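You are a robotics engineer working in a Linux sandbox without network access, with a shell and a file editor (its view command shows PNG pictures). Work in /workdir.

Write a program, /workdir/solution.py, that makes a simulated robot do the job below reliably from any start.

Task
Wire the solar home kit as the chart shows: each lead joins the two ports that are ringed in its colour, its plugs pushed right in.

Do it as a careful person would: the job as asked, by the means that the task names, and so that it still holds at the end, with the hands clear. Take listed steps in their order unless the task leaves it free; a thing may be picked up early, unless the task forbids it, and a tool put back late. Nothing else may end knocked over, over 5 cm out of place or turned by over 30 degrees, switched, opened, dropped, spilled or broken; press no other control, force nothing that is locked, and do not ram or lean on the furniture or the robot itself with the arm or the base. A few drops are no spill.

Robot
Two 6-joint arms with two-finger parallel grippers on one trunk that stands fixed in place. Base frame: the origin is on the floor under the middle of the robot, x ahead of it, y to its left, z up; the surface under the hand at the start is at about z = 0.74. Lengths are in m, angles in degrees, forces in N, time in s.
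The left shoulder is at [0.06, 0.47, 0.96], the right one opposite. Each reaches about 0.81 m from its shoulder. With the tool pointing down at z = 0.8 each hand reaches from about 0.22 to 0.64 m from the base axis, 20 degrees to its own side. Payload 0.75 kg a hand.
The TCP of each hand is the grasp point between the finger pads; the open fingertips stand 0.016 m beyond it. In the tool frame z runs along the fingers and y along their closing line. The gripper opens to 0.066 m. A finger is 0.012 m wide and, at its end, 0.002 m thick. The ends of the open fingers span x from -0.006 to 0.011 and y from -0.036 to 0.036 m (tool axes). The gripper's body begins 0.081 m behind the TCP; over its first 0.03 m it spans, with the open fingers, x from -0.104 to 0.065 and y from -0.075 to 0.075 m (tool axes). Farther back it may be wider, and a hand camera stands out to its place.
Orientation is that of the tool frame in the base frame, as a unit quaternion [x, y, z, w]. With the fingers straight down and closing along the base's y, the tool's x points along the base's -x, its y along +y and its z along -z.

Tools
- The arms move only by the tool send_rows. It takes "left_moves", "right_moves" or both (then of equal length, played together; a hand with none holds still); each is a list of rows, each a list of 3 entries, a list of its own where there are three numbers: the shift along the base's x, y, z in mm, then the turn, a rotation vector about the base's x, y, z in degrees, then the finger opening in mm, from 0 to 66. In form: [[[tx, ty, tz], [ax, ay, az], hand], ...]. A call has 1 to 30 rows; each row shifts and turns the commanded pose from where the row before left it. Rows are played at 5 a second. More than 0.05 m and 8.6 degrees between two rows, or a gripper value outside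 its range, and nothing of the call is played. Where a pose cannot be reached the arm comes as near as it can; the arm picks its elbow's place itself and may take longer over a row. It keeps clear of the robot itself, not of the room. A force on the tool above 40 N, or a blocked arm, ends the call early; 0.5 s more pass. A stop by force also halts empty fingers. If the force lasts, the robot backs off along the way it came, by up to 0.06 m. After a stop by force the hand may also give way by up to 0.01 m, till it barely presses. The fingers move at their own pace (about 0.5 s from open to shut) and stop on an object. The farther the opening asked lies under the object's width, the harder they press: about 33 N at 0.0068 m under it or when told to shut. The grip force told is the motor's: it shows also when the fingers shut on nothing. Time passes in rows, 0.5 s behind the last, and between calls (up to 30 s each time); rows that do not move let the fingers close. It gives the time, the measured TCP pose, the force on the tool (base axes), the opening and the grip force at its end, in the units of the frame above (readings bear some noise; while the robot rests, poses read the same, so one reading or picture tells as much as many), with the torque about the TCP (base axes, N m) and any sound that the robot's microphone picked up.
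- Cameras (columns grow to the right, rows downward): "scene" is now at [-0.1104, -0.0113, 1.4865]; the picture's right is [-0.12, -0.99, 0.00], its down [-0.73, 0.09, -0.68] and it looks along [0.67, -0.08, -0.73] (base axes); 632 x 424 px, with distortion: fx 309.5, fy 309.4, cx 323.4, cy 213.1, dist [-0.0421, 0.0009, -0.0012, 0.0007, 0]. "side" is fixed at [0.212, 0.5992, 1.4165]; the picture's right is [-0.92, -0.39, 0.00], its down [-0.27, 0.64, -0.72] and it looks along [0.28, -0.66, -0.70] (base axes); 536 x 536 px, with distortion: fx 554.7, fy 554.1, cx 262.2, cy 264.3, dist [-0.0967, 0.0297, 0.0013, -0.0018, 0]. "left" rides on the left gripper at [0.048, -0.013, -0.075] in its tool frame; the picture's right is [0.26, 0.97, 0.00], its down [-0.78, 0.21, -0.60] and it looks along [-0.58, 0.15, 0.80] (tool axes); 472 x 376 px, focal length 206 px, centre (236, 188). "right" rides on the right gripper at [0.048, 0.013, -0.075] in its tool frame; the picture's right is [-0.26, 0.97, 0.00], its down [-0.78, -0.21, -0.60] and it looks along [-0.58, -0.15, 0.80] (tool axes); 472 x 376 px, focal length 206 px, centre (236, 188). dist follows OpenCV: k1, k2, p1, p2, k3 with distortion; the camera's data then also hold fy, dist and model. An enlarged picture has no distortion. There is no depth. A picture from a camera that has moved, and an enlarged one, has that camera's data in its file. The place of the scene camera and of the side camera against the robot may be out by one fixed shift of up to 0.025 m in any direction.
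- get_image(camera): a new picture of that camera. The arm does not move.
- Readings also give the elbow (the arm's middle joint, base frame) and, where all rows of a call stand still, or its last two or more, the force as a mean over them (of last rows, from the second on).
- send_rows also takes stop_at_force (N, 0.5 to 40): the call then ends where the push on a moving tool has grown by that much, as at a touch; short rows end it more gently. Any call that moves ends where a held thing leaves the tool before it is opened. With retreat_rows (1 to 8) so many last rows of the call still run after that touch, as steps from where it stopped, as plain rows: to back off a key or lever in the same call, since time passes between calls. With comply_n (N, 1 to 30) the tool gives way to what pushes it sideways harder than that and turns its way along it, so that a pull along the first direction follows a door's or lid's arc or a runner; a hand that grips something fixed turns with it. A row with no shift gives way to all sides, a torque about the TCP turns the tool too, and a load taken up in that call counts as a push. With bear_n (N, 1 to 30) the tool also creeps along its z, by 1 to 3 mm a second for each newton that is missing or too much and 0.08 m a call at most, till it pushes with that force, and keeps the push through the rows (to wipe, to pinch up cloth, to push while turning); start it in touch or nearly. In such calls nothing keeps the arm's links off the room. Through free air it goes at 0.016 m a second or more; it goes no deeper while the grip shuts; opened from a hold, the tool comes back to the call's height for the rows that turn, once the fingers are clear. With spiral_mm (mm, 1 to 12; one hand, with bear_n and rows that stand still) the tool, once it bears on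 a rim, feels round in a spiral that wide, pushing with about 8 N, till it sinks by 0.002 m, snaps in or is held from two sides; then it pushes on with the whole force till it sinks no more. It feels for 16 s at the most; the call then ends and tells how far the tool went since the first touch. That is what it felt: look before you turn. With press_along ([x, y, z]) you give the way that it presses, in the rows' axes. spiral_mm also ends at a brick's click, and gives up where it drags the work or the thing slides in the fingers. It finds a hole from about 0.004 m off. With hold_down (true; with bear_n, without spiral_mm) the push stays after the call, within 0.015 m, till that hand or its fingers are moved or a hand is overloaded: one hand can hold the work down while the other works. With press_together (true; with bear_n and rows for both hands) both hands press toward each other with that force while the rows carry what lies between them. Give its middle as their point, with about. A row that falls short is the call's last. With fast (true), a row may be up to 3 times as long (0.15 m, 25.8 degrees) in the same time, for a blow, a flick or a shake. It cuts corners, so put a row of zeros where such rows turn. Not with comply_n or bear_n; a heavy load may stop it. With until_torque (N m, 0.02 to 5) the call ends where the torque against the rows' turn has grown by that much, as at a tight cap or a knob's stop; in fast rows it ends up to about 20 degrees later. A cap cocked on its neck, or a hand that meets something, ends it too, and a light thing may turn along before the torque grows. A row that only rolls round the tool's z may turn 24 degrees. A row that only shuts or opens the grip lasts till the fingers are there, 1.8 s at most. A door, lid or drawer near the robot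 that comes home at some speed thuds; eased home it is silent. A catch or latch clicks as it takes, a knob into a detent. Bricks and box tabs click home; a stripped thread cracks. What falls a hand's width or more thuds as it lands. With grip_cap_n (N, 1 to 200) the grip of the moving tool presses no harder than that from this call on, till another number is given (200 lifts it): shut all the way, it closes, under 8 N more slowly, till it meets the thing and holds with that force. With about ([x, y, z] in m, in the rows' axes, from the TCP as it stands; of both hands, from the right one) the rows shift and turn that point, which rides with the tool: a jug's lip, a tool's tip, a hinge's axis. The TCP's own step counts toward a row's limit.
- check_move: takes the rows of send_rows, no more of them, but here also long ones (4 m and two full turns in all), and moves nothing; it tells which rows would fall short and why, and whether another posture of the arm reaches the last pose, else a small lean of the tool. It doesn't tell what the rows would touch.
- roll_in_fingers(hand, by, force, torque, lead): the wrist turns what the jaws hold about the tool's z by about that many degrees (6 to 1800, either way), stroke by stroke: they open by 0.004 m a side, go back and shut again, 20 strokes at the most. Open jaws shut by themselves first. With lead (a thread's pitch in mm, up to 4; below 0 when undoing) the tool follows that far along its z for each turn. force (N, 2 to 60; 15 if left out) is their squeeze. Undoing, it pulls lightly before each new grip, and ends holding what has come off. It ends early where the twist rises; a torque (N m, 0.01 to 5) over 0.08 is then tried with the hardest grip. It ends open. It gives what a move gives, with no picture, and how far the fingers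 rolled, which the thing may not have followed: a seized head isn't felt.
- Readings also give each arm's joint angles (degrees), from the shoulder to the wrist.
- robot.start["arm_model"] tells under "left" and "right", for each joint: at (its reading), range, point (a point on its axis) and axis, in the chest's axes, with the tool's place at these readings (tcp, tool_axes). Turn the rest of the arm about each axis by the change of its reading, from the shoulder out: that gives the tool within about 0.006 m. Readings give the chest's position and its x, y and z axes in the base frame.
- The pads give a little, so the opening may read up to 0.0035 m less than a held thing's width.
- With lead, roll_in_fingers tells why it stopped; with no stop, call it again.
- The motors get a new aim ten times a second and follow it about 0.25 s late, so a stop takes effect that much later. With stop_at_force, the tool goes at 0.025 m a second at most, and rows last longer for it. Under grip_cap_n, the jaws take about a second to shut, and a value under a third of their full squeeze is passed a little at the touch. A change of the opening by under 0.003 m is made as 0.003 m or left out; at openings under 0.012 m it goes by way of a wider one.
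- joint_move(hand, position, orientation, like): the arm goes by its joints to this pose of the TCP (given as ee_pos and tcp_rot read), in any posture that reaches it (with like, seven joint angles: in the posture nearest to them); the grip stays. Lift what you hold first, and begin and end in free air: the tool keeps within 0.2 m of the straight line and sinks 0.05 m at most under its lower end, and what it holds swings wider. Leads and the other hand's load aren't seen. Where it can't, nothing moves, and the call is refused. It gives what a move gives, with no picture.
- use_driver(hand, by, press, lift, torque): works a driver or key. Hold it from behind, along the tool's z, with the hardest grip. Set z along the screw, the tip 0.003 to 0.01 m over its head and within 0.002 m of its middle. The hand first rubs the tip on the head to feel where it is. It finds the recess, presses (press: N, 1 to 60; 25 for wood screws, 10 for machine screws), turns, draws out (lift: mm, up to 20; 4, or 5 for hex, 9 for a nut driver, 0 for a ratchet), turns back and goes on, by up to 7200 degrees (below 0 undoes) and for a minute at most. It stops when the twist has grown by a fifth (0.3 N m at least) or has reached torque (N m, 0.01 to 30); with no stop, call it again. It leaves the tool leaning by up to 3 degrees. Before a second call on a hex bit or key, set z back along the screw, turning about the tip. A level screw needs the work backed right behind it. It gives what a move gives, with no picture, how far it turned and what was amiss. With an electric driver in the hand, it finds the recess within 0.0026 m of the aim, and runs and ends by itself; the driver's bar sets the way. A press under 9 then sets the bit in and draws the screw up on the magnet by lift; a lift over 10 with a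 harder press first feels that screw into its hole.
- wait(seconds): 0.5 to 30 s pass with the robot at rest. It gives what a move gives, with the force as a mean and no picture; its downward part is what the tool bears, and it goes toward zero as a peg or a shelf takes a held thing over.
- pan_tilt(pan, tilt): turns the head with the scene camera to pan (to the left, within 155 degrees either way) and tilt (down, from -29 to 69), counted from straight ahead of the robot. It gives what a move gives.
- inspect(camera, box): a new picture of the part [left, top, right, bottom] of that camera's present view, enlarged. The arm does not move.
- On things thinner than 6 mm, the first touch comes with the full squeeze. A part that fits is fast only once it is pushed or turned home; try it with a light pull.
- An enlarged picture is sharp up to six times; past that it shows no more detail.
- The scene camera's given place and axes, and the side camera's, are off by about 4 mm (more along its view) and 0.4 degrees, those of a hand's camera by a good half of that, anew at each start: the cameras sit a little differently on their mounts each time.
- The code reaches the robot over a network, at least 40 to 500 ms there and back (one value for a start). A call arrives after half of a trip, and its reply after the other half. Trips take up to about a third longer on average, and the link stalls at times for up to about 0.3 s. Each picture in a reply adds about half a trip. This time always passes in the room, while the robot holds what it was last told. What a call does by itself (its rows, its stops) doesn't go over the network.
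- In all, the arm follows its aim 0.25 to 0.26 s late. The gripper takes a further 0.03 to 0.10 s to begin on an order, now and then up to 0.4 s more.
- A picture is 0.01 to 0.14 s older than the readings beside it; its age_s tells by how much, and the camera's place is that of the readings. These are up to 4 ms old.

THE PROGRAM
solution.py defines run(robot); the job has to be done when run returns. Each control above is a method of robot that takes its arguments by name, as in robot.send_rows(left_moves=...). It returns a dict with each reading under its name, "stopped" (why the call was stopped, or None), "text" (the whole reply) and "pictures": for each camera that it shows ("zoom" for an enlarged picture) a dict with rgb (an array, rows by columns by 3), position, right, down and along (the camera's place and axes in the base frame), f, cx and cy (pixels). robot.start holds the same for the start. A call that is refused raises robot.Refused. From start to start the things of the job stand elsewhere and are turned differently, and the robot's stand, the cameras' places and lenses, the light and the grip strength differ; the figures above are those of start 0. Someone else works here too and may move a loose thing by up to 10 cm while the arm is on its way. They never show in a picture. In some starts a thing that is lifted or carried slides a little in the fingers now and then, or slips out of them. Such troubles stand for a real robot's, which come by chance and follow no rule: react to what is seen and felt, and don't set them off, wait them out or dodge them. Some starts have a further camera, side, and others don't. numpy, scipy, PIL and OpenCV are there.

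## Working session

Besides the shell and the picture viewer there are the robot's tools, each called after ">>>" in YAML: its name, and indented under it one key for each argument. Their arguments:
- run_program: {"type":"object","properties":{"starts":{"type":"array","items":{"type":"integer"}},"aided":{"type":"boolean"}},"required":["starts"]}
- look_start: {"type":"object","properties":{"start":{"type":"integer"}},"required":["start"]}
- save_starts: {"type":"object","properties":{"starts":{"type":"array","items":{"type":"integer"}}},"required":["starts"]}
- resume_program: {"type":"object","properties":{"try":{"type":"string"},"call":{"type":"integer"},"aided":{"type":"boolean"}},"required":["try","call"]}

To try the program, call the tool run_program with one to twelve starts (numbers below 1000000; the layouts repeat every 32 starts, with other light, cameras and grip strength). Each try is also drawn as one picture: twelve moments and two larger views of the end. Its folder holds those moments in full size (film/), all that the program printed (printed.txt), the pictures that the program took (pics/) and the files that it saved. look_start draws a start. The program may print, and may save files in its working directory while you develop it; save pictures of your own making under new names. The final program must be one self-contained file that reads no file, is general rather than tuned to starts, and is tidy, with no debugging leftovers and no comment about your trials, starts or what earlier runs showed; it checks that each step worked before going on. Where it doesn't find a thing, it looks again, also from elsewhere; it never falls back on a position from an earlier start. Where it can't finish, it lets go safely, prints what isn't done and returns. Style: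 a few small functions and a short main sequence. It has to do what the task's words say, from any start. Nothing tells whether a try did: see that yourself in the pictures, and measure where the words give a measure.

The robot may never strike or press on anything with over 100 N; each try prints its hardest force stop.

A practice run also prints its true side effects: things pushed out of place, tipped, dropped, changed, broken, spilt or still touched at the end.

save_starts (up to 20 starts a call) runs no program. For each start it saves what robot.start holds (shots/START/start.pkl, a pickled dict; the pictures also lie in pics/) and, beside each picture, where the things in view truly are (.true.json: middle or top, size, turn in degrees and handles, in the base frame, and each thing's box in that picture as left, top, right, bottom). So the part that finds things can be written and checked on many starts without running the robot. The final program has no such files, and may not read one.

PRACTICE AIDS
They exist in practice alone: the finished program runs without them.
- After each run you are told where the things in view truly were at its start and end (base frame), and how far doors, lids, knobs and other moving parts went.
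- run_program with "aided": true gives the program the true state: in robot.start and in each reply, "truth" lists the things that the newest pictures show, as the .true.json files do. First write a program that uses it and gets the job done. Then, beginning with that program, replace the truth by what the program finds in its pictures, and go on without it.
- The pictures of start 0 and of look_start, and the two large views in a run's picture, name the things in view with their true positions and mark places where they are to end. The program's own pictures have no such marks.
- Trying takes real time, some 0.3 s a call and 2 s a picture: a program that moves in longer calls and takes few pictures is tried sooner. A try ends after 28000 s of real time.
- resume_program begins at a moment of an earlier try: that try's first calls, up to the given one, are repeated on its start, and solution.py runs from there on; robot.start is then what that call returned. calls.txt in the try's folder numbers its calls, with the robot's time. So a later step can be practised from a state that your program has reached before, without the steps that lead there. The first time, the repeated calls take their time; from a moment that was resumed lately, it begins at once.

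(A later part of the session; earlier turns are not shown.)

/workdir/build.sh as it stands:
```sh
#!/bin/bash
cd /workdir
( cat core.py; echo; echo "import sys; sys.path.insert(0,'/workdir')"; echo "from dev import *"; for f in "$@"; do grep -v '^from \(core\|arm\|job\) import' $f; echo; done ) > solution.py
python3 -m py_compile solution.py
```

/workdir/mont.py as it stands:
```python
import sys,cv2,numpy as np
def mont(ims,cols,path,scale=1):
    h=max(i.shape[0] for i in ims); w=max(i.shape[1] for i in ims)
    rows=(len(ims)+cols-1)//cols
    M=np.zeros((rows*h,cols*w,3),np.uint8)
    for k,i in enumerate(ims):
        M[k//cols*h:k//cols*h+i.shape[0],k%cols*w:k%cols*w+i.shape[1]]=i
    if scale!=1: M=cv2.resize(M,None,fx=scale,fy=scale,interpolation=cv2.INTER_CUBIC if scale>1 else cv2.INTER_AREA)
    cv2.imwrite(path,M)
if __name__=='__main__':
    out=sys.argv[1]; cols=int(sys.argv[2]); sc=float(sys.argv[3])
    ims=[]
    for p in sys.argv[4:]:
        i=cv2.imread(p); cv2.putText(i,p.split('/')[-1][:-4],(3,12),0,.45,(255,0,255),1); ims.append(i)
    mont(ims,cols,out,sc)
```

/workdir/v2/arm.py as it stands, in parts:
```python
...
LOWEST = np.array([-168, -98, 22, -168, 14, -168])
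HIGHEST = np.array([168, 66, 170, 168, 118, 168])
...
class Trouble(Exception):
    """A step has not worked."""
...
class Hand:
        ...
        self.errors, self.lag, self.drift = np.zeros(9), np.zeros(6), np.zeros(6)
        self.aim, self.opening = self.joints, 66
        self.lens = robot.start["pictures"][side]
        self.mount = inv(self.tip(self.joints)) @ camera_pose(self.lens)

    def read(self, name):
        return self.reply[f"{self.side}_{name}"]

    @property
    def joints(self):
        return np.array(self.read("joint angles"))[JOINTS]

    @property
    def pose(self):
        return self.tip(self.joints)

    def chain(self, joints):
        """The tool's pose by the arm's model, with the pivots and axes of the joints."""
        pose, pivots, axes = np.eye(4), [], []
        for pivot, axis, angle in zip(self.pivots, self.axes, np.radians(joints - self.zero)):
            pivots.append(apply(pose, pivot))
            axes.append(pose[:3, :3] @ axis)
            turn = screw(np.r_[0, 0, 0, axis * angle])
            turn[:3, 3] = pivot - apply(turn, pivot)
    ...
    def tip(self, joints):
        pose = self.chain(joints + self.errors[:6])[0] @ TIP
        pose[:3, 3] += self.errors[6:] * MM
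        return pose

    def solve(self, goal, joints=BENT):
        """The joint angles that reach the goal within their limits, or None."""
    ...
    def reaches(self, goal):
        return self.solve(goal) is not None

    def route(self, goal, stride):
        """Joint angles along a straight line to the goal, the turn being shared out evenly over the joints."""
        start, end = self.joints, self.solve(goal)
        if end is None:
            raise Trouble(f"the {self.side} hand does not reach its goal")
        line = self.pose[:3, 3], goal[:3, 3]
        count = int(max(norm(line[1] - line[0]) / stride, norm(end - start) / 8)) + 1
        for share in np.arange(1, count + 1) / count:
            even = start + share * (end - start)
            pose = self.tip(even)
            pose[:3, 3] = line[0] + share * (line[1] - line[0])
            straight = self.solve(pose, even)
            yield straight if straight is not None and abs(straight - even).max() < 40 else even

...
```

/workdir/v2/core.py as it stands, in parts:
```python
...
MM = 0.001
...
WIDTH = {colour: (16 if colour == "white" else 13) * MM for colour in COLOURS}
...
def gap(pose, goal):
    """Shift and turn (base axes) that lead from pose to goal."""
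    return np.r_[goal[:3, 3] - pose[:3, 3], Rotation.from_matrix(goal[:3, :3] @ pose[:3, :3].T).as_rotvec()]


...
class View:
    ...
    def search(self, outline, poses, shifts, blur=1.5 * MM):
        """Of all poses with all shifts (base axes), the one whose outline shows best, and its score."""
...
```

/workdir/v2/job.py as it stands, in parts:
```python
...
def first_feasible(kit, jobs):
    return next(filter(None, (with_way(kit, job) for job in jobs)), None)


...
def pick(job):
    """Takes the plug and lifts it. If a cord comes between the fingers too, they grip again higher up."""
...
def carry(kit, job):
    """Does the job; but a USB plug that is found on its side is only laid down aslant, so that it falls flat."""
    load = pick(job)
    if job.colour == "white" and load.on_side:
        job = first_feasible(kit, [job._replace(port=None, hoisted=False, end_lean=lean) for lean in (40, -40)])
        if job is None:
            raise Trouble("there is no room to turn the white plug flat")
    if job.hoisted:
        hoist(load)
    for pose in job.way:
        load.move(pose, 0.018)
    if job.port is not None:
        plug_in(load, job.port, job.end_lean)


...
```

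View /workdir/start0/pics/000_scene.png

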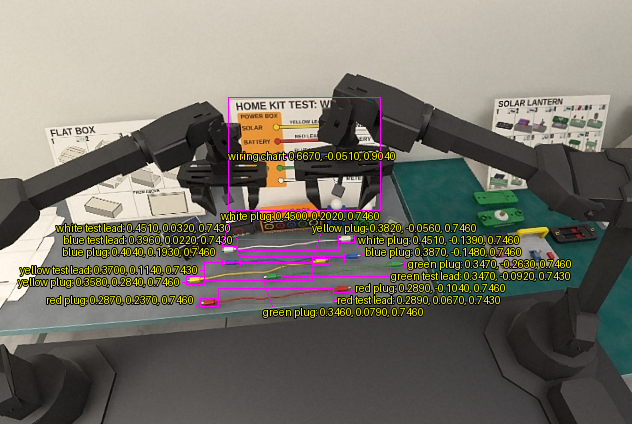

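```bash
cd /workdir && cat dev.py summ.py sc.py && ls runs | tail -20 && ls runs/023*/ && nproc && df -h /workdir | tail -1
```

```text
import cv2,numpy as np,pickle,os
np.set_printoptions(precision=1,suppress=True,linewidth=200)
N=[0]; VIEWS=[]
def fmt(x):
    if isinstance(x,np.ndarray) and x.shape==(6,) and abs(x[:3]).max()<.5: return str(np.round(x*[1e3,1e3,1e3,57.3,57.3,57.3],1))
    if isinstance(x,(float,np.floating)): return '%.2f'%x
    return str(x)
def log(*a):
    with open('dev.txt','a') as f: print(*a,file=f)
def note(view,tag,**k):
    from dbg import draw
    N[0]+=1; name='%03d_%s'%(N[0],tag.replace(' ','_'))
    log(name,*['%s=%s'%(a,fmt(b)) for a,b in k.items()])
    os.makedirs('n',exist_ok=True)
    cv2.imwrite('n/%s.jpg'%name,draw(view) if hasattr(view,'last') and tag!='scene' else view.rgb[...,::-1])
    if tag=='scene': pickle.dump(dict(rgb=cv2.imencode('.jpg',view.rgb,[1,97])[1],f=view.f,cx=view.centre[0]+.5,cy=view.centre[1]+.5,pose=view.pose),open('n/%s.pkl'%name,'wb'))
    if tag!='scene': pickle.dump(dict(rgb=view.rgb,f=view.f,cx=view.centre[0]+.5,cy=view.centre[1]+.5,pose=view.pose,k=k,last=getattr(view,'last',[None])[0]),open('n/%s.pkl'%name,'wb'))
import sys,re
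for d in sys.argv[1:]:
    print('==',d); cur=None
    def out():
        if cur: print(cur['job'],'| plug',cur['plug'],'dn',cur['dn'],'op',cur['op'],'| piv',cur['piv'],'held',min(cur['hs'] or [0]),'port',min(cur['ps'] or [0]),'gaps',cur['gaps'],cur['last'],'| push',cur['push'],*cur['x'])
    for l in open(d+'/dev.txt'):
        l=l.rstrip()
        if l.startswith('JOB'):
            out(); cur=dict(job=l[4:].replace("'",'').replace('(','').replace(')','').replace(',',''),plug=[],dn=0,op='',piv=0,hs=[],ps=[],gaps=0,last='',push=[],x=[])
        elif l.startswith('errors'): print(l)
        elif cur is None: continue
        elif '_plug ' in l: cur['plug'].append(float(re.search(r'seen=(\S+)',l)[1]))
        elif '_held ' in l:
            cur['hs'].append(float(re.search(r'seen=(\S+)',l)[1]))
            if not cur['push']: cur['piv']=round(cur['piv']+float(re.search(r'at=\[(.*?)\]',l)[1].split()[4]),1)
        elif '_port ' in l: cur['ps'].append(float(re.search(r'seen=(\S+)',l)[1]))
        elif l.startswith('  down'): cur['dn']+=1
        elif l.startswith('  shut'): cur['op']=l.split()[1]
        elif l.startswith('  gap'): cur['gaps']+=1; cur['last']=','.join(re.search(r'\[(.*?)\]',l)[1].split()[1:3])
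        elif l.startswith('  push'):
            w=l.split(); e='%s:%s%s'%(w[1],re.search(r'\[(.*?)\]',l)[1].split()[0],'!' if l.endswith('True') else '')
            if w[1]=='0': cur['push'].append(e)
            else: cur['push'][-1]=e
        elif l.startswith(('TROUBLE','STOP','NB')): cur['x'].append(l[:90])
    out()
import sys,glob,cv2
from mont import mont
run=sys.argv[1]; fs=sorted(glob.glob('runs/%s/n/*scene.jpg'%run)); idx=eval(sys.argv[2]) if len(sys.argv)>2 else range(len(fs))
sc=float(sys.argv[3]) if len(sys.argv)>3 else .5; cols=int(sys.argv[4]) if len(sys.argv)>4 else 3
import pickle,numpy as np
from core import *
d=pickle.load(open(fs[0][:-3]+'pkl','rb')); d['rgb']=cv2.imdecode(d['rgb'],1); v=View(d,d['pose'])
b=min(find_rings(v,'blue'),key=lambda p:-p[1,3]); x,y=v.project(b[:3,3]).astype(int); ims=[]
for i in idx:
    im=cv2.imread(fs[i])[max(0,y-70):y+390,max(0,x-560):x+560].copy(); cv2.putText(im,'%d %s'%(i,fs[i].split('/')[-1][:3]),(5,30),0,1,(255,0,255),2); ims.append(im)
mont(ims,cols,'v/a.png',sc)
011_start0
011_start13
011_start14
012_start0
013_start0
014_start0
015_start0
016_start0
017_start0
018_start0
019_start14
019_start3
020_start14
021_start13
021_start3
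022_start45
022_start56
022_start58
022_start60
023_start62
calls.txt
film
film.png
pics
printed.txt
solution.py
2
/dev/vda        252G  4.4G   77G   6% /
```

```bash
cd /workdir && python3 - <<'P'
import glob,re,numpy as np
rows=[]
for d in sorted(glob.glob('runs/02[0-2]_*')):
    job=None;cur=[]
    for l in open(d+'/dev.txt'):
        if l.startswith('JOB'): job=l.strip();cur=[]
        elif '_plug ' in l:
            cur.append((l.split()[0][:3],float(re.search(r'seen=(\S+)',l)[1]),float(re.search(r'z=(\S+)',l)[1])-746))
        elif l.startswith('  shut') and cur:
            rows.append((d[5:],job[4:30],cur,l.split()[1]));cur=[]
z=np.array([[c[2] for c in r[2]] for r in rows if len(r[2])==3]);s=np.array([[c[1] for c in r[2]] for r in rows if len(r[2])==3])
print(len(z));
for k in range(3):
    g=(s[:,k]>.85)&(z[:,k]<15); print(k,g.sum(),np.percentile(z[g,k],[0,5,25,50,75,95,100]).round(1))
for r in rows:
    if min(c[1] for c in r[2])<.8 or abs(r[2][-1][2])>3: print(r[0],r[1],[(c[0],c[1],round(c[2],1)) for c in r[2]],r[3])
P
```

```text
91
0 86 [-2.1 -1.9 -1.   0.   1.6  4.2  5. ]
1 89 [-2.9 -2.2 -1.2 -0.2  2.5  5.2  6.2]
2 89 [-4.4 -2.7 -1.4 -0.3  1.4  5.   5.8]
020_start14 blue right 20 0 spot c7.4 [('085', 1.0, 4.6), ('086', 1.0, 6.2), ('087', 1.0, 5.4)] 0.0119
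020_start14 blue right 20 0 port 0 0 c [('095', 1.0, 3.8), ('096', 1.0, 5.0), ('097', 1.0, 4.7)] 0.0119
020_start14 yellow right 20 0 spot c7. [('141', 0.7, 3.0), ('142', 1.0, 1.6), ('143', 1.0, 1.7)] 0.0162
020_start14 green right 20 0 spot c7.7 [('193', 0.69, 2.4), ('194', 1.0, 1.1), ('195', 1.0, 1.9)] 0.0162
020_start14 green right 20 0 spot c8.5 [('198', 1.0, 2.8), ('199', 1.0, 3.6), ('200', 1.0, 4.1)] 0.0109
021_start13 blue left 20 0 port 0 0  c [('101', 1.0, -1.3), ('102', 0.95, 0.2), ('103', 0.95, -4.0)] 0.012
021_start13 green right 20 0 port -212 [('157', 1.0, -0.1), ('158', 1.0, 3.9), ('159', 1.0, 5.2)] 0.0118
021_start3 blue right 20 0 port -135  [('074', 1.0, 2.1), ('075', 1.0, 4.8), ('076', 1.0, 4.5)] 0.0119
021_start3 red right 30 0 port 33 8   [('196', 0.66, -0.5), ('197', 0.67, -1.0), ('198', 0.68, -0.6)] 0.0016
022_start45 red left 20 0 port 155 0   [('191', 1.0, 0.1), ('192', 1.0, 4.6), ('193', 1.0, 5.4)] 0.012
022_start45 green right 20 0 port -212 [('207', 0.96, -0.8), ('208', 1.0, 3.6), ('209', 1.0, 5.8)] 0.012
022_start56 white right 20 0 port -66  [('040', 0.91, -2.1), ('041', 0.87, -2.9), ('042', 0.86, -3.0)] 0.015
022_start56 blue right 20 0 port -134  [('072', 1.0, 2.8), ('073', 0.99, 4.6), ('074', 1.0, 4.6)] 0.0119
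022_start56 red left 20 0 port 155 0   [('110', 1.0, 4.1), ('111', 1.0, 5.4), ('112', 1.0, 5.2)] 0.0119
022_start58 blue right 30 8 port -135  [('022', 1.0, -1.8), ('023', 1.0, -2.1), ('024', 1.0, -3.0)] 0.0118
022_start58 blue left 10 -8 port 0 -8  [('038', 0.97, 3.4), ('039', 0.98, -1.6), ('040', 0.99, -4.4)] 0.0122
022_start58 white right 10 8 port -66  [('058', 0.52, 1.5), ('059', 0.68, 6.2), ('060', 0.65, 5.6)] 0.0
022_start58 red left 20 0 port 154 0   [('175', 0.99, 0.2), ('176', 1.0, -0.5), ('177', 1.0, 3.1)] 0.0122
022_start60 blue left 20 0 spot  c8.5 [('108', 1.0, 3.1), ('109', 1.0, 4.1), ('110', 1.0, 4.0)] 0.0119
```

```bash
cd /workdir && python3 summ.py runs/022_* | cut -c1-230
```

```text
== runs/022_start45
errors [-0.5 -0.1  0.2  1.6 -1.5 -0.2 -6.7  9.8 -0.8] 1.1347218676112658
errors [-1.6 -0.2  0.6  3.1  1.9  2.9  0.5 10.1  0.4] 0.8996935213892947
white right 10 24 port -282 0  c10.9 | plug [0.99, 1.0, 1.0] dn 1 op 0.0163 | piv -8.2 held 0.38 port 0.57 gaps 15 0.,-0.8 | push ['21:2.3', '18:10.5'] STOP stopped in row 2 (right hand): the arm was blocked; the commanded pose is
white right 20 0 port -282 0  c8.9 | plug [0.97, 0.92, 0.92] dn 2 op 0.0149 | piv -1.1 held 0.77 port 0.54 gaps 6 0.2,0.6 | push ['18:11.3!']
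white left 30 -16 port -66 0  c8.2 | plug [1.0, 1.0, 0.99] dn 2 op 0.0161 | piv -1.0 held 0.73 port 0.34 gaps 11 -0.1,0. | push ['21:6.', '18:7.8!'] STOP stopped in row 2 (left hand): the arm was blocked; the commanded pose is now
yellow left 20 0 port 66 0 H c5.2 | plug [0.99, 1.0, 1.0] dn 2 op 0.012 | piv -1.2 held 0.81 port 0.42 gaps 10 -0.1,-0.3 | push ['12:-0.2', '12:9.!']
yellow left 20 0 port 275 0  c1.1 | plug [1.0, 1.0, 1.0] dn 1 op 0.012 | piv -0.7 held 0.75 port 0.47 gaps 5 -0.2,-0. | push ['15:9.7!']
blue left 30 0 port -135 -24 H c9.9 | plug [0.97, 0.99, 0.99] dn 2 op 0.012 | piv -1.2 held 0.73 port 0.38 gaps 5 -0.2,-0.4 | push ['12:9.3!']
blue left 20 0 port 0 0  c1.1 | plug [0.98, 1.0, 1.0] dn 1 op 0.012 | piv 4.1 held 0.78 port 0.41 gaps 5 -0.4,-0.2 | push ['15:10.!']
red left 20 0 port 33 0 H c6.6 | plug [1.0, 1.0, 1.0] dn 1 op 0.012 | piv -0.6 held 0.79 port 0.47 gaps 5 -0.1,-0.2 | push ['15:8.1!']
red left 20 0 port 155 0  c1.1 | plug [1.0, 1.0, 1.0] dn 1 op 0.012 | piv 0.4 held 0.63 port 0.45 gaps 5 -0.1,0.4 | push ['15:9.6!']
green right 20 0 port -212 0  c6.9 | plug [0.96, 1.0, 1.0] dn 1 op 0.012 | piv -0.3 held 0.63 port 0.44 gaps 8 -0.6,-0.5 | push ['15:10.7!']
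green left 20 0 port -33 0  c1.8 | plug [0.99, 1.0, 1.0] dn 2 op 0.012 | piv -1.2 held 0.84 port 0.47 gaps 5 -0.3,-0. | push ['12:9.9!']
== runs/022_start56
errors [  0.8   0.3   0.1  -2.6  -3.1   0.5 -18.1  -8.3  -0.2] 1.7407497317778395
errors [  1.1   0.5   0.1  -3.6  -2.1  -1.7 -16.2  -4.6  -1.4] 1.640736059410286
white right 20 0 port -282 0  c11.8 | plug [1.0, 1.0, 0.99] dn 2 op 0.015 | piv -0.6 held 0.85 port 0.54 gaps 6 0.1,-0.2 | push ['15:10.5!']
white right 20 0 port -66 0  c9.1 | plug [0.91, 0.87, 0.86] dn 2 op 0.015 | piv 0.2 held 0.73 port 0.5 gaps 5 0.,0.8 | push ['27:9.5!'] STOP stopped in row 2 (right hand): the arm was blocked; the commanded pose is now the mea
blue right 20 8 port 0 0 H c7.5 | plug [1.0, 1.0, 1.0] dn 1 op 0.0119 | piv -3.1 held 0.52 port 0.46 gaps 5 0.8,-0.1 | push ['24:11.5!'] STOP stopped in row 2 (right hand): the arm was blocked; the commanded pose is now the mea
blue right 20 0 port -134 0  c1.1 | plug [1.0, 0.99, 1.0] dn 2 op 0.0119 | piv 0.2 held 0.61 port 0.42 gaps 8 -0.5,-0.2 | push ['21:10.7!']
red left 20 0 port 32 -16 H c8.9 | plug [0.99, 1.0, 1.0] dn 2 op 0.0119 | piv 0.4 held 0.77 port 0.46 gaps 5 0.3,0.5 | push ['15:9.5!']
red left 20 0 port 155 0  c2.9 | plug [1.0, 1.0, 1.0] dn 1 op 0.0119 | piv 0.7 held 0.72 port 0.46 gaps 5 0.5,0.3 | push ['18:9.7!']
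yellow left 30 0 port 66 0 H c6.3 | plug [1.0, 1.0, 1.0] dn 2 op 0.0119 | piv -1.0 held 0.79 port 0.39 gaps 9 -0.1,-0.6 | push ['18:4.7', '18:8.6!'] STOP stopped in row 2 (left hand): the arm was blocked; the commanded pose is now
yellow left 20 0 port 275 0  c1.3 | plug [1.0, 1.0, 1.0] dn 1 op 0.0119 | piv -0.7 held 0.82 port 0.44 gaps 5 -0.2,0.3 | push ['15:9.2!']
green right 20 0 port -33 0 H c9.5 | plug [1.0, 1.0, 0.99] dn 1 op 0.0119 | piv -0.7 held 0.84 port 0.41 gaps 5 -0.1,0.7 | push ['18:10.7!']
green right 20 -8 port -212 0  c2.2 | plug [1.0, 1.0, 1.0] dn 1 op 0.0109 | piv 0.5 held 0.8 port 0.38 gaps 5 -0.6,-0.4 | push ['21:10.9!']
== runs/022_start58
errors [ 1.2  0.8 -0.3 -7.   1.3  0.7 -0.2 -2.7 -1.3] 1.4892354590829577
errors [-0.2  0.3 -0.2  2.  -1.   0.1  4.1  0.1 -0.9] 1.2836622963796063
blue right 30 8 port -135 0  c9.4 | plug [1.0, 1.0, 1.0] dn 2 op 0.0118 | piv -2.2 held 0.83 port 0.44 gaps 5 0.3,-0.7 | push ['15:10.8!']
blue left 10 -8 port 0 -8  c8.0 | plug [0.97, 0.98, 0.99] dn 1 op 0.0122 | piv -2.4 held 0.77 port 0.57 gaps 7 0.1,0.6 | push ['18:11.2!']
white right 10 8 port -66 0 H c20.6 | plug [0.52, 0.68, 0.65] dn 2 op 0.0 | piv 0 held 0 port 0 gaps 0  | push [] TROUBLE carry the fingers have not closed on the white plug alone
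white left 30 0 spot  c21.0 | plug [0.99, 0.99, 0.99] dn 2 op 0.0147 | piv 0.1 held 0.84 port 0 gaps 0  | push [] TROUBLE let_go the left hand does not reach its goal
white right 30 0 port -66 0 H c17.4 | plug [1.0, 1.0, 1.0] dn 1 op 0.0147 | piv 0.7 held 0.76 port 0.41 gaps 12 -0.4,-0.8 | push ['21:4.5', '15:8.!'] STOP stopped in row 2 (right hand): the arm was blocked; the commanded pose is n
white right 20 -8 port -283 0  c2.1 | plug [1.0, 1.0, 1.0] dn 1 op 0.0154 | piv 0.5 held 0.8 port 0.49 gaps 11 -0.5,-0.5 | push ['12:-1.7', '15:7.8!']
yellow left 20 0 port 66 0 H c5.2 | plug [1.0, 0.99, 1.0] dn 1 op 0.0118 | piv 0.5 held 0.75 port 0.42 gaps 5 -0.5,0.4 | push ['24:10.3!'] STOP stopped in row 2 (left hand): the arm was blocked; the commanded pose is now the meas
yellow left 20 0 port 274 0  c1.1 | plug [1.0, 1.0, 1.0] dn 1 op 0.0109 | piv 0.4 held 0.81 port 0.41 gaps 5 -0.5,-0.3 | push ['15:10.4!']
red left 20 0 port 33 0 H c6.6 | plug [1.0, 1.0, 1.0] dn 2 op 0.0118 | piv 0.4 held 0.78 port 0.42 gaps 6 0.,0.6 | push ['12:9.7!']
red left 20 0 port 154 0  c1.1 | plug [0.99, 1.0, 1.0] dn 2 op 0.0122 | piv 3.8 held 0.7 port 0.45 gaps 5 -0.,-0. | push ['18:10.!']
green right 40 0 port -33 0 H c8.2 | plug [0.94, 0.95, 0.94] dn 2 op 0.0118 | piv -0.4 held 0.73 port 0.35 gaps 5 0.3,0.1 | push ['18:10.5!']
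green right 20 0 port -213 0  c1.3 | plug [1.0, 1.0, 1.0] dn 1 op 0.0109 | piv -1.8 held 0.77 port 0.33 gaps 7 0.6,0.2 | push ['21:10.3!']
== runs/022_start60
errors [ 0.6  0.2  0.  -1.3  0.4 -3.4 -6.   3.  -1.3] 1.2418837759552992
errors [  0.3   0.5  -0.5  -1.6  -1.2  -0.  -16.3   2.3  -1.7] 1.7891151360486037
white right 20 8 port -283 0  c4.2 | plug [0.99, 0.98, 0.99] dn 2 op 0.015 | piv -0.1 held 0.82 port 0.47 gaps 5 -0.2,0.2 | push ['24:10.2!'] STOP stopped in row 2 (right hand): the arm was blocked; the commanded pose is now the m
white right 30 0 port -66 0  c6.5 | plug [1.0, 0.95, 0.96] dn 2 op 0.015 | piv 0.8 held 0.71 port 0.4 gaps 5 0.5,-0.3 | push ['21:8.9!'] STOP stopped in row 2 (right hand): the arm was blocked; the commanded pose is now the mea
green right 20 8 port -33 8 H c9.7 | plug [1.0, 1.0, 1.0] dn 1 op 0.0119 | piv -0.1 held 0.87 port 0.4 gaps 6 0.1,0.4 | push ['15:11.!']
green right 20 0 port -213 0  c1.1 | plug [1.0, 1.0, 0.86] dn 2 op 0.0119 | piv -0.4 held 0.81 port 0.42 gaps 7 0.3,0.4 | push ['21:10.!']
blue left 20 0 port 0 -8 H c11.5 | plug [1.0, 1.0, 1.0] dn 1 op 0.0119 | piv -3.6 held 0.76 port 0.45 gaps 5 -0.3,-0.1 | push ['15:9.9!']
blue left 20 0 spot  c8.5 | plug [1.0, 1.0, 1.0] dn 2 op 0.0119 | piv 5.4 held 0.68 port 0 gaps 0  | push [] TROUBLE carry the left hand does not reach its goal TROUBLE put_down the left hand does not reach its goal TROUBLE let_go
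blue right 10 0 port -135 0  c8.6 | plug [0.99, 1.0, 1.0] dn 2 op 0.0119 | piv 7.1 held 0.78 port 0.4 gaps 5 0.1,0.5 | push ['18:9.5!']
yellow left 30 0 port 66 0 H c5.4 | plug [1.0, 1.0, 0.95] dn 1 op 0.0119 | piv -1.6 held 0.8 port 0.4 gaps 7 -0.2,-0.1 | push ['18:11.!']
yellow left 20 0 port 274 0  c3.8 | plug [1.0, 1.0, 1.0] dn 1 op 0.011 | piv -2.2 held 0.8 port 0.4 gaps 6 -0.5,0.6 | push ['18:9.5!']
red left 20 0 port 154 0  c3.3 | plug [0.95, 1.0, 1.0] dn 1 op 0.0119 | piv -0.8 held 0.81 port 0.41 gaps 5 0.1,-0.3 | push ['21:11.5!']
red left 20 0 port 33 0  c1.8 | plug [1.0, 1.0, 1.0] dn 2 op 0.0119 | piv -1.2 held 0.76 port 0.44 gaps 6 0.1,-0.3 | push ['12:10.1!']
```

```bash
cd /workdir && python3 - <<'P'
s=open('arm.py').read()
s=s.replace('''    def route(self, goal, stride):
        """Joint angles along a straight line to the goal, the turn being shared out evenly over the joints."""
        start, end = self.joints, self.solve(goal)
        if end is None:
            raise Trouble(f"the {self.side} hand does not reach its goal")
        line =''','''    def nearest(self, goal):
        """The joint angles that reach the goal or, at the joints' limits, miss it by 5 mm or 15 degrees at most."""
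        if self.reaches(goal):
            return self.solve(goal)
        allowed = np.repeat([5 * MM, np.radians(15)], 3)
        fit = least_squares(lambda joints: gap(self.tip(joints), goal) / allowed,
                            np.clip(self.joints, LOWEST + 1, HIGHEST - 1), bounds=(LOWEST, HIGHEST))
        log("NB nearest", fmt(fit.fun * allowed))
        if norm(fit.fun) > 1:
            raise Trouble(f"the {self.side} hand does not reach its goal")
        return fit.x

    def route(self, goal, stride):
        """Joint angles along a straight line to the goal, the turn being shared out evenly over the joints."""
        start, end = self.joints, self.nearest(goal)
        line =''')
open('arm.py','w').write(s)
s=open('job.py').read()
s=s.replace('''    @property
    def pose(self):
        return self.hand.pose @ self.held
''','''    @property
    def askew(self):
        return self.hand.read("opening") > WIDTH[self.colour] - 0.35 * MM

    @property
    def pose(self):
        return self.hand.pose @ self.held
''')
s=s.replace('''    """Does the job; but a USB plug that is found on its side is only laid down aslant, so that it falls flat."""
    load = pick(job)
    if job.colour == "white" and load.on_side:
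        job = first_feasible(kit, [job._replace(port=None, hoisted=False, end_lean=lean) for lean in (40, -40)])
''','''    """Does the job; but a USB plug that is not held flat is only laid down so that it falls flat."""
    load = pick(job)
    if job.colour == "white" and (load.on_side or load.askew):
        leans = (40, -40) if load.on_side else (0,)
        log("NB not flat", job.hand.read("opening"))
        job = first_feasible(kit, [job._replace(port=None, hoisted=False, end_lean=lean) for lean in leans])
''')
open('job.py','w').write(s)
P
./build.sh arm.py job.py && echo ok
```

```text
ok
```

>>> run_program:
  starts: [65,66,68,69,70,71,72,73]

```text
start 65: the program ran to its end; ended at 800 s after 598 calls; force stops 0; side effects: none; picture: runs/024_start65/film.png
truly, at the start (base frame, m): yellow test lead middle [0.386, 0.055, 0.744]; yellow plug middle [0.374, 0.226, 0.746], turned 0.0 degrees; yellow plug middle [0.411, -0.114, 0.746], turned -167.0 degrees; red test lead middle [0.314, 0.026, 0.743]; red plug middle [0.319, 0.197, 0.746], turned -2.0 degrees; red plug middle [0.309, -0.145, 0.746], turned 178.0 degrees; blue test lead middle [0.406, -0.063, 0.743]; blue plug middle [0.406, 0.104, 0.746], turned 11.0 degrees; blue plug middle [0.394, -0.232, 0.746], turned 178.0 degrees; green test lead middle [0.351, -0.07, 0.743]; green plug middle [0.345, 0.1, 0.746], turned 2.0 degrees; green plug middle [0.356, -0.241, 0.746], turned -178.0 degrees; white test lead middle [0.448, 0.055, 0.743]; white plug middle [0.456, 0.225, 0.746], turned -3.0 degrees; white plug middle [0.439, -0.116, 0.746], turned 177.0 degrees; wiring chart middle [0.683, -0.043, 0.904], turned -88.0 degrees
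truly, at the end (base frame, m): yellow test lead middle [0.386, 0.162, 0.755]; yellow plug middle [0.488, 0.084, 0.772], turned -91.0 degrees; yellow plug middle [0.43, 0.284, 0.772], turned -55.0 degrees; red test lead middle [0.395, 0.106, 0.756]; red plug middle [0.481, 0.171, 0.772], turned -82.0 degrees; red plug middle [0.488, 0.051, 0.772], turned -90.0 degrees; blue test lead middle [0.442, -0.039, 0.764]; blue plug middle [0.488, 0.017, 0.772], turned -90.0 degrees; blue plug middle [0.483, -0.116, 0.772], turned -95.0 degrees; green test lead middle [0.397, -0.085, 0.756]; green plug middle [0.465, -0.191, 0.772], turned 107.0 degrees; green plug middle [0.488, -0.016, 0.772], turned -90.0 degrees; white test lead middle [0.384, -0.129, 0.756]; white plug middle [0.487, -0.049, 0.772], turned -90.0 degrees; white plug middle [0.425, -0.257, 0.772], turned -128.0 degrees; lantern cell middle [0.301, -0.581, 0.756], turned -90.0 degrees
truly, parts that move: white flat box right front ear turns from 90 (shut) to 0 (open) degrees: -0 at the start, -0 to -0 on the way, -0 at the end

start 66: the program ran to its end; ended at 676 s after 527 calls; force stops 0; side effects: none; picture: runs/024_start66/film.png
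truly, at the start (base frame, m): yellow test lead middle [0.392, 0.032, 0.743]; yellow plug middle [0.383, 0.202, 0.746], turned 3.0 degrees; yellow plug middle [0.4, -0.139, 0.746], turned -177.0 degrees; red test lead middle [0.307, -0.018, 0.743]; red plug middle [0.326, 0.151, 0.746], turned -7.0 degrees; red plug middle [0.287, -0.188, 0.746], turned 173.0 degrees; blue test lead middle [0.419, -0.09, 0.743]; blue plug middle [0.424, 0.081, 0.746], turned -2.0 degrees; blue plug middle [0.411, -0.261, 0.746], turned 178.0 degrees; green test lead middle [0.348, -0.057, 0.743]; green plug middle [0.358, 0.113, 0.746], turned -4.0 degrees; green plug middle [0.336, -0.227, 0.746], turned 176.0 degrees; white test lead middle [0.454, -0.021, 0.743]; white plug middle [0.456, 0.149, 0.746], turned -1.0 degrees; white plug middle [0.451, -0.192, 0.746], turned 179.0 degrees; wiring chart middle [0.673, -0.092, 0.904], turned -88.0 degrees
truly, at the end (base frame, m): yellow test lead middle [0.387, 0.111, 0.754]; yellow plug middle [0.488, 0.033, 0.771], turned -90.0 degrees; yellow plug middle [0.43, 0.234, 0.771], turned -163.0 degrees; red test lead middle [0.395, 0.054, 0.757]; red plug middle [0.481, 0.121, 0.772], turned -82.0 degrees; red plug middle [0.488, 0.0, 0.772], turned -89.0 degrees; blue test lead middle [0.4, -0.094, 0.755]; blue plug middle [0.482, -0.166, 0.772], turned -96.0 degrees; blue plug middle [0.488, -0.032, 0.772], turned -90.0 degrees; green test lead middle [0.399, -0.134, 0.758]; green plug middle [0.465, -0.241, 0.772], turned -109.0 degrees; green plug middle [0.488, -0.066, 0.772], turned -90.0 degrees; white test lead middle [0.384, -0.178, 0.756]; white plug middle [0.487, -0.099, 0.772], turned -90.0 degrees; white plug middle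 [0.425, -0.307, 0.772], turned -128.0 degrees; lantern cell middle [0.301, -0.631, 0.756], turned -90.0 degrees
truly, parts that move: white flat box right front ear turns from 90 (shut) to 0 (open) degrees: -0 at the start, -0 to -0 on the way, -0 at the end

start 68: the program ran to its end; ended at 781 s after 584 calls; force stops 0; side effects: none; picture: runs/024_start68/film.png
truly, at the start (base frame, m): yellow test lead middle [0.378, 0.102, 0.743]; yellow plug middle [0.381, 0.273, 0.746], turned -1.0 degrees; yellow plug middle [0.374, -0.069, 0.746], turned 179.0 degrees; red test lead middle [0.323, 0.116, 0.743]; red plug middle [0.315, 0.286, 0.746], turned 3.0 degrees; red plug middle [0.331, -0.055, 0.746], turned -177.0 degrees; blue test lead middle [0.415, -0.054, 0.743]; blue plug middle [0.423, 0.116, 0.746], turned -3.0 degrees; blue plug middle [0.407, -0.225, 0.746], turned 177.0 degrees; green test lead middle [0.356, -0.014, 0.743]; green plug middle [0.359, 0.156, 0.746], turned -1.0 degrees; green plug middle [0.353, -0.185, 0.746], turned 179.0 degrees; white test lead middle [0.455, 0.092, 0.743]; white plug middle [0.453, 0.262, 0.746], turned 1.0 degrees; white plug middle [0.456, -0.079, 0.746], turned -179.0 degrees; wiring chart middle [0.675, 0.005, 0.904], turned -91.0 degrees
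truly, at the end (base frame, m): yellow test lead middle [0.395, 0.216, 0.754]; yellow plug middle [0.488, 0.134, 0.772], turned -90.0 degrees; yellow plug middle [0.43, 0.335, 0.772], turned -55.0 degrees; red test lead middle [0.395, 0.156, 0.757]; red plug middle [0.48, 0.221, 0.773], turned -83.0 degrees; red plug middle [0.488, 0.101, 0.772], turned -90.0 degrees; blue test lead middle [0.403, 0.015, 0.754]; blue plug middle [0.488, 0.068, 0.772], turned -90.0 degrees; blue plug middle [0.482, -0.066, 0.772], turned -97.0 degrees; green test lead middle [0.403, -0.026, 0.757]; green plug middle [0.466, -0.14, 0.772], turned -110.0 degrees; green plug middle [0.488, 0.035, 0.771], turned -90.0 degrees; white test lead middle [0.388, -0.074, 0.757]; white plug middle [0.487, 0.001, 0.772], turned -90.0 degrees; white plug middle [0.425, -0.207, 0.772], turned -128.0 degrees; lantern cell middle [0.302, -0.53, 0.756], turned -90.0 degrees
truly, parts that move: white flat box right front ear turns from 90 (shut) to 0 (open) degrees: -0 at the start, -0 to -0 on the way, -0 at the end

start 69: the program ran to its end; ended at 690 s after 616 calls; force stops 0; side effects: none; picture: runs/024_start69/film.png
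truly, at the start (base frame, m): yellow test lead middle [0.395, 0.053, 0.743]; yellow plug middle [0.406, 0.223, 0.746], turned -4.0 degrees; yellow plug middle [0.383, -0.117, 0.746], turned 176.0 degrees; red test lead middle [0.299, 0.014, 0.743]; red plug middle [0.288, 0.184, 0.746], turned 3.0 degrees; red plug middle [0.309, -0.157, 0.746], turned -177.0 degrees; blue test lead middle [0.421, -0.108, 0.743]; blue plug middle [0.466, 0.056, 0.746], turned -14.0 degrees; blue plug middle [0.373, -0.272, 0.746], turned 164.0 degrees; green test lead middle [0.358, -0.016, 0.743]; green plug middle [0.35, 0.154, 0.746], turned 3.0 degrees; green plug middle [0.366, -0.187, 0.746], turned -177.0 degrees; white test lead middle [0.438, 0.052, 0.743]; white plug middle [0.442, 0.222, 0.746], turned -1.0 degrees; white plug middle [0.437, -0.119, 0.746], turned -178.0 degrees; wiring chart middle [0.681, 0.0, 0.904], turned -90.0 degrees
truly, at the end (base frame, m): yellow test lead middle [0.388, 0.158, 0.754]; yellow plug middle [0.488, 0.084, 0.772], turned -90.0 degrees; yellow plug middle [0.43, 0.284, 0.772], turned -106.0 degrees; red test lead middle [0.395, 0.105, 0.756]; red plug middle [0.481, 0.171, 0.772], turned -82.0 degrees; red plug middle [0.488, 0.051, 0.772], turned -90.0 degrees; blue test lead middle [0.404, -0.052, 0.755]; blue plug middle [0.483, -0.116, 0.772], turned 29.0 degrees; blue plug middle [0.488, 0.017, 0.772], turned -89.0 degrees; green test lead middle [0.401, -0.079, 0.755]; green plug middle [0.466, -0.191, 0.772], turned -110.0 degrees; green plug middle [0.488, -0.016, 0.772], turned -90.0 degrees; white test lead middle [0.383, -0.137, 0.76]; white plug middle [0.487, -0.049, 0.772], turned -90.0 degrees; white plug middle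 [0.426, -0.257, 0.772], turned -128.0 degrees; lantern cell middle [0.301, -0.581, 0.756], turned -90.0 degrees
truly, parts that move: white flat box right front ear turns from 90 (shut) to 0 (open) degrees: -0 at the start, -0 to -0 on the way, -0 at the end

start 70: the program ran to its end; ended at 727 s after 600 calls; force stops 0; side effects: none; picture: runs/024_start70/film.png
truly, at the start (base frame, m): yellow test lead middle [0.395, 0.12, 0.743]; yellow plug middle [0.397, 0.29, 0.746], turned -1.0 degrees; yellow plug middle [0.391, -0.051, 0.746], turned 179.0 degrees; red test lead middle [0.327, 0.074, 0.743]; red plug middle [0.327, 0.245, 0.746], turned 0.0 degrees; red plug middle [0.326, -0.097, 0.746], turned 180.0 degrees; blue test lead middle [0.43, 0.031, 0.743]; blue plug middle [0.419, 0.201, 0.746], turned 4.0 degrees; blue plug middle [0.44, -0.14, 0.746], turned -176.0 degrees; green test lead middle [0.365, -0.011, 0.743]; green plug middle [0.347, 0.158, 0.746], turned 6.0 degrees; green plug middle [0.382, -0.181, 0.746], turned -174.0 degrees; white test lead middle [0.458, 0.095, 0.743]; white plug middle [0.466, 0.265, 0.746], turned -3.0 degrees; white plug middle [0.449, -0.076, 0.746], turned 177.0 degrees; wiring chart middle [0.68, 0.103, 0.904], turned -85.0 degrees
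truly, at the end (base frame, m): yellow test lead middle [0.384, 0.219, 0.756]; yellow plug middle [0.488, 0.133, 0.772], turned -17.0 degrees; yellow plug middle [0.43, 0.334, 0.772], turned 159.0 degrees; red test lead middle [0.395, 0.155, 0.757]; red plug middle [0.481, 0.221, 0.772], turned -82.0 degrees; red plug middle [0.488, 0.101, 0.772], turned -91.0 degrees; blue test lead middle [0.4, 0.004, 0.757]; blue plug middle [0.483, -0.066, 0.772], turned -96.0 degrees; blue plug middle [0.488, 0.068, 0.772], turned -90.0 degrees; green test lead middle [0.401, -0.053, 0.761]; green plug middle [0.488, 0.034, 0.772], turned -90.0 degrees; green plug middle [0.465, -0.141, 0.772], turned -109.0 degrees; white test lead middle [0.385, -0.077, 0.755]; white plug middle [0.487, 0.002, 0.772], turned -90.0 degrees; white plug middle [0.425, -0.207, 0.772], turned -128.0 degrees; lantern cell middle [0.301, -0.531, 0.756], turned -90.0 degrees
the yellow plug is not seen in the fingers

start 71: the program ran to its end; ended at 702 s after 585 calls; force stops 1, the hardest at 40 N; side effects: none; picture: runs/024_start71/film.png
truly, at the start (base frame, m): yellow test lead middle [0.404, 0.062, 0.743]; yellow plug middle [0.426, 0.231, 0.746], turned -6.0 degrees; yellow plug middle [0.382, -0.107, 0.746], turned 175.0 degrees; red test lead middle [0.296, 0.11, 0.743]; red plug middle [0.3, 0.28, 0.746], turned -1.0 degrees; red plug middle [0.296, -0.061, 0.746], turned 180.0 degrees; blue test lead middle [0.409, -0.031, 0.743]; blue plug middle [0.407, 0.14, 0.746], turned 0.0 degrees; blue plug middle [0.407, -0.202, 0.746], turned 180.0 degrees; green test lead middle [0.324, -0.052, 0.743]; green plug middle [0.34, 0.117, 0.746], turned -11.0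 degrees; green plug middle [0.332, -0.222, 0.746], turned -174.0 degrees; white test lead middle [0.456, 0.04, 0.743]; white plug middle [0.461, 0.21, 0.746], turned -2.0 degrees; white plug middle [0.45, -0.131, 0.746], turned 178.0 degrees; wiring chart middle [0.697, 0.01, 0.904], turned -89.0 degrees
truly, at the end (base frame, m): yellow test lead middle [0.386, 0.163, 0.755]; yellow plug middle [0.487, 0.084, 0.772], turned -91.0 degrees; yellow plug middle [0.43, 0.284, 0.772], turned -55.0 degrees; red test lead middle [0.296, 0.11, 0.743]; red plug middle [0.3, 0.28, 0.746], turned -1.0 degrees; red plug middle [0.296, -0.061, 0.746], turned 180.0 degrees; blue test lead middle [0.399, -0.031, 0.766]; blue plug middle [0.488, 0.018, 0.772], turned -90.0 degrees; blue plug middle [0.482, -0.116, 0.772], turned -96.0 degrees; green test lead middle [0.324, -0.052, 0.743]; green plug middle [0.34, 0.117, 0.746], turned -11.0 degrees; green plug middle [0.33, -0.223, 0.746], turned -175.0 degrees; white test lead middle [0.447, -0.049, 0.786]; white plug middle [0.421, -0.117, 0.746], turned -134.0 degrees; white plug middle [0.487, -0.049, 0.772], turned 90.0 degrees; lantern cell middle [0.302, -0.58, 0.756], turned -90.0 degrees
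truly, parts that move: white flat box right front ear turns from 90 (shut) to 0 (open) degrees: -0 at the start, -0 to -0 on the way, -0 at the end
the white plug is not seen in the fingers
the white plug does not go in
the white plug is not where it was
the white plug is not where it was
the white plug is not where it was
the white plug is not where it was
the white plug is not where it was
the white plug is not where it was
the white plug is not where it was
the white plug is not where it was
Not done: the left red port has no plug right in.
Not done: the right red port has no plug right in.
Not done: the left green port has no plug right in.
Not done: the right green port has no plug right in.
Not done: the right white port has no plug right in.

start 72: the program ran to its end; ended at 923 s after 592 calls; force stops 3, the hardest at 51 N; side effects: none; picture: runs/024_start72/film.png
truly, at the start (base frame, m): yellow test lead middle [0.373, 0.053, 0.743]; yellow plug middle [0.37, 0.224, 0.746], turned 1.0 degrees; yellow plug middle [0.376, -0.117, 0.746], turned -179.0 degrees; red test lead middle [0.323, 0.116, 0.743]; red plug middle [0.32, 0.286, 0.746], turned 3.0 degrees; red plug middle [0.306, -0.054, 0.746], turned 170.0 degrees; blue test lead middle [0.408, -0.027, 0.743]; blue plug middle [0.418, 0.143, 0.746], turned -4.0 degrees; blue plug middle [0.397, -0.198, 0.746], turned 176.0 degrees; green test lead middle [0.345, -0.077, 0.743]; green plug middle [0.342, 0.094, 0.746], turned 2.0 degrees; green plug middle [0.346, -0.247, 0.746], turned -179.0 degrees; white test lead middle [0.444, 0.055, 0.743]; white plug middle [0.451, 0.225, 0.746], turned -3.0 degrees; white plug middle [0.436, -0.116, 0.746], turned 177.0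 degrees; wiring chart middle [0.666, -0.11, 0.904], turned -96.0 degrees
truly, at the end (base frame, m): yellow test lead middle [0.387, 0.16, 0.755]; yellow plug middle [0.488, 0.084, 0.772], turned -90.0 degrees; yellow plug middle [0.43, 0.284, 0.772], turned -55.0 degrees; red test lead middle [0.395, 0.106, 0.756]; red plug middle [0.481, 0.171, 0.772], turned -82.0 degrees; red plug middle [0.488, 0.051, 0.771], turned -90.0 degrees; blue test lead middle [0.401, -0.046, 0.756]; blue plug middle [0.483, -0.116, 0.773], turned -96.0 degrees; blue plug middle [0.488, 0.018, 0.772], turned -90.0 degrees; green test lead middle [0.393, -0.09, 0.76]; green plug middle [0.488, -0.015, 0.772], turned -90.0 degrees; green plug middle [0.465, -0.19, 0.773], turned -110.0 degrees; white test lead middle [0.384, -0.128, 0.756]; white plug middle [0.487, -0.049, 0.772], turned -90.0 degrees; white plug middle [0.426, -0.257, 0.772], turned -128.0 degrees; lantern cell middle [0.302, -0.58, 0.756], turned -90.0 degrees
truly, parts that move: white flat box right front ear turns from 90 (shut) to 0 (open) degrees: -0 at the start, -0 to -0 on the way, -0 at the end
stopped in row 2 (right hand): the force on the tool passed its limit at 51 N (the readings are from after the stop); the commanded pose is now the measured one
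stopped in row 2 (right hand): the force on the tool passed its limit at 45 N (the readings are from after the stop); the commanded pose is now the measured one
the blue plug is not seen in the fingers

start 73: the program ran to its end; ended at 626 s after 534 calls; force stops 0; side effects: none; picture: runs/024_start73/film.png
truly, at the start (base frame, m): yellow test lead middle [0.396, 0.096, 0.743]; yellow plug middle [0.391, 0.266, 0.746], turned 1.0 degrees; yellow plug middle [0.399, -0.075, 0.746], turned -178.0 degrees; red test lead middle [0.325, 0.1, 0.744]; red plug middle [0.341, 0.268, 0.746], turned -13.0 degrees; red plug middle [0.333, -0.069, 0.746], turned -180.0 degrees; blue test lead middle [0.414, -0.056, 0.743]; blue plug middle [0.419, 0.115, 0.746], turned -2.0 degrees; blue plug middle [0.407, -0.227, 0.746], turned 178.0 degrees; green test lead middle [0.329, 0.007, 0.743]; green plug middle [0.357, 0.173, 0.746], turned -2.0 degrees; green plug middle [0.308, -0.161, 0.746], turned 177.0 degrees; white test lead middle [0.458, 0.048, 0.743]; white plug middle [0.448, 0.218, 0.746], turned 3.0 degrees; white plug middle [0.467, -0.122, 0.746], turned -177.0 degrees; wiring chart middle [0.691, -0.018, 0.904], turned -91.0 degrees
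truly, at the end (base frame, m): yellow test lead middle [0.387, 0.161, 0.755]; yellow plug middle [0.488, 0.084, 0.772], turned -90.0 degrees; yellow plug middle [0.43, 0.284, 0.772], turned -55.0 degrees; red test lead middle [0.394, 0.106, 0.756]; red plug middle [0.481, 0.17, 0.772], turned -82.0 degrees; red plug middle [0.487, 0.051, 0.772], turned -91.0 degrees; blue test lead middle [0.44, -0.038, 0.762]; blue plug middle [0.488, 0.018, 0.772], turned -90.0 degrees; blue plug middle [0.483, -0.116, 0.771], turned -96.0 degrees; green test lead middle [0.398, -0.087, 0.755]; green plug middle [0.466, -0.191, 0.772], turned 107.0 degrees; green plug middle [0.488, -0.016, 0.772], turned -90.0 degrees; white test lead middle [0.384, -0.128, 0.756]; white plug middle [0.487, -0.049, 0.771], turned -90.0 degrees; white plug middle [0.425, -0.257, 0.772], turned -128.0 degrees; lantern cell middle [0.301, -0.581, 0.756], turned -90.0 degrees
truly, parts that move: white flat box right front ear turns from 90 (shut) to 0 (open) degrees: -0 at the start, -0 to -0 on the way, -0 at the end
```

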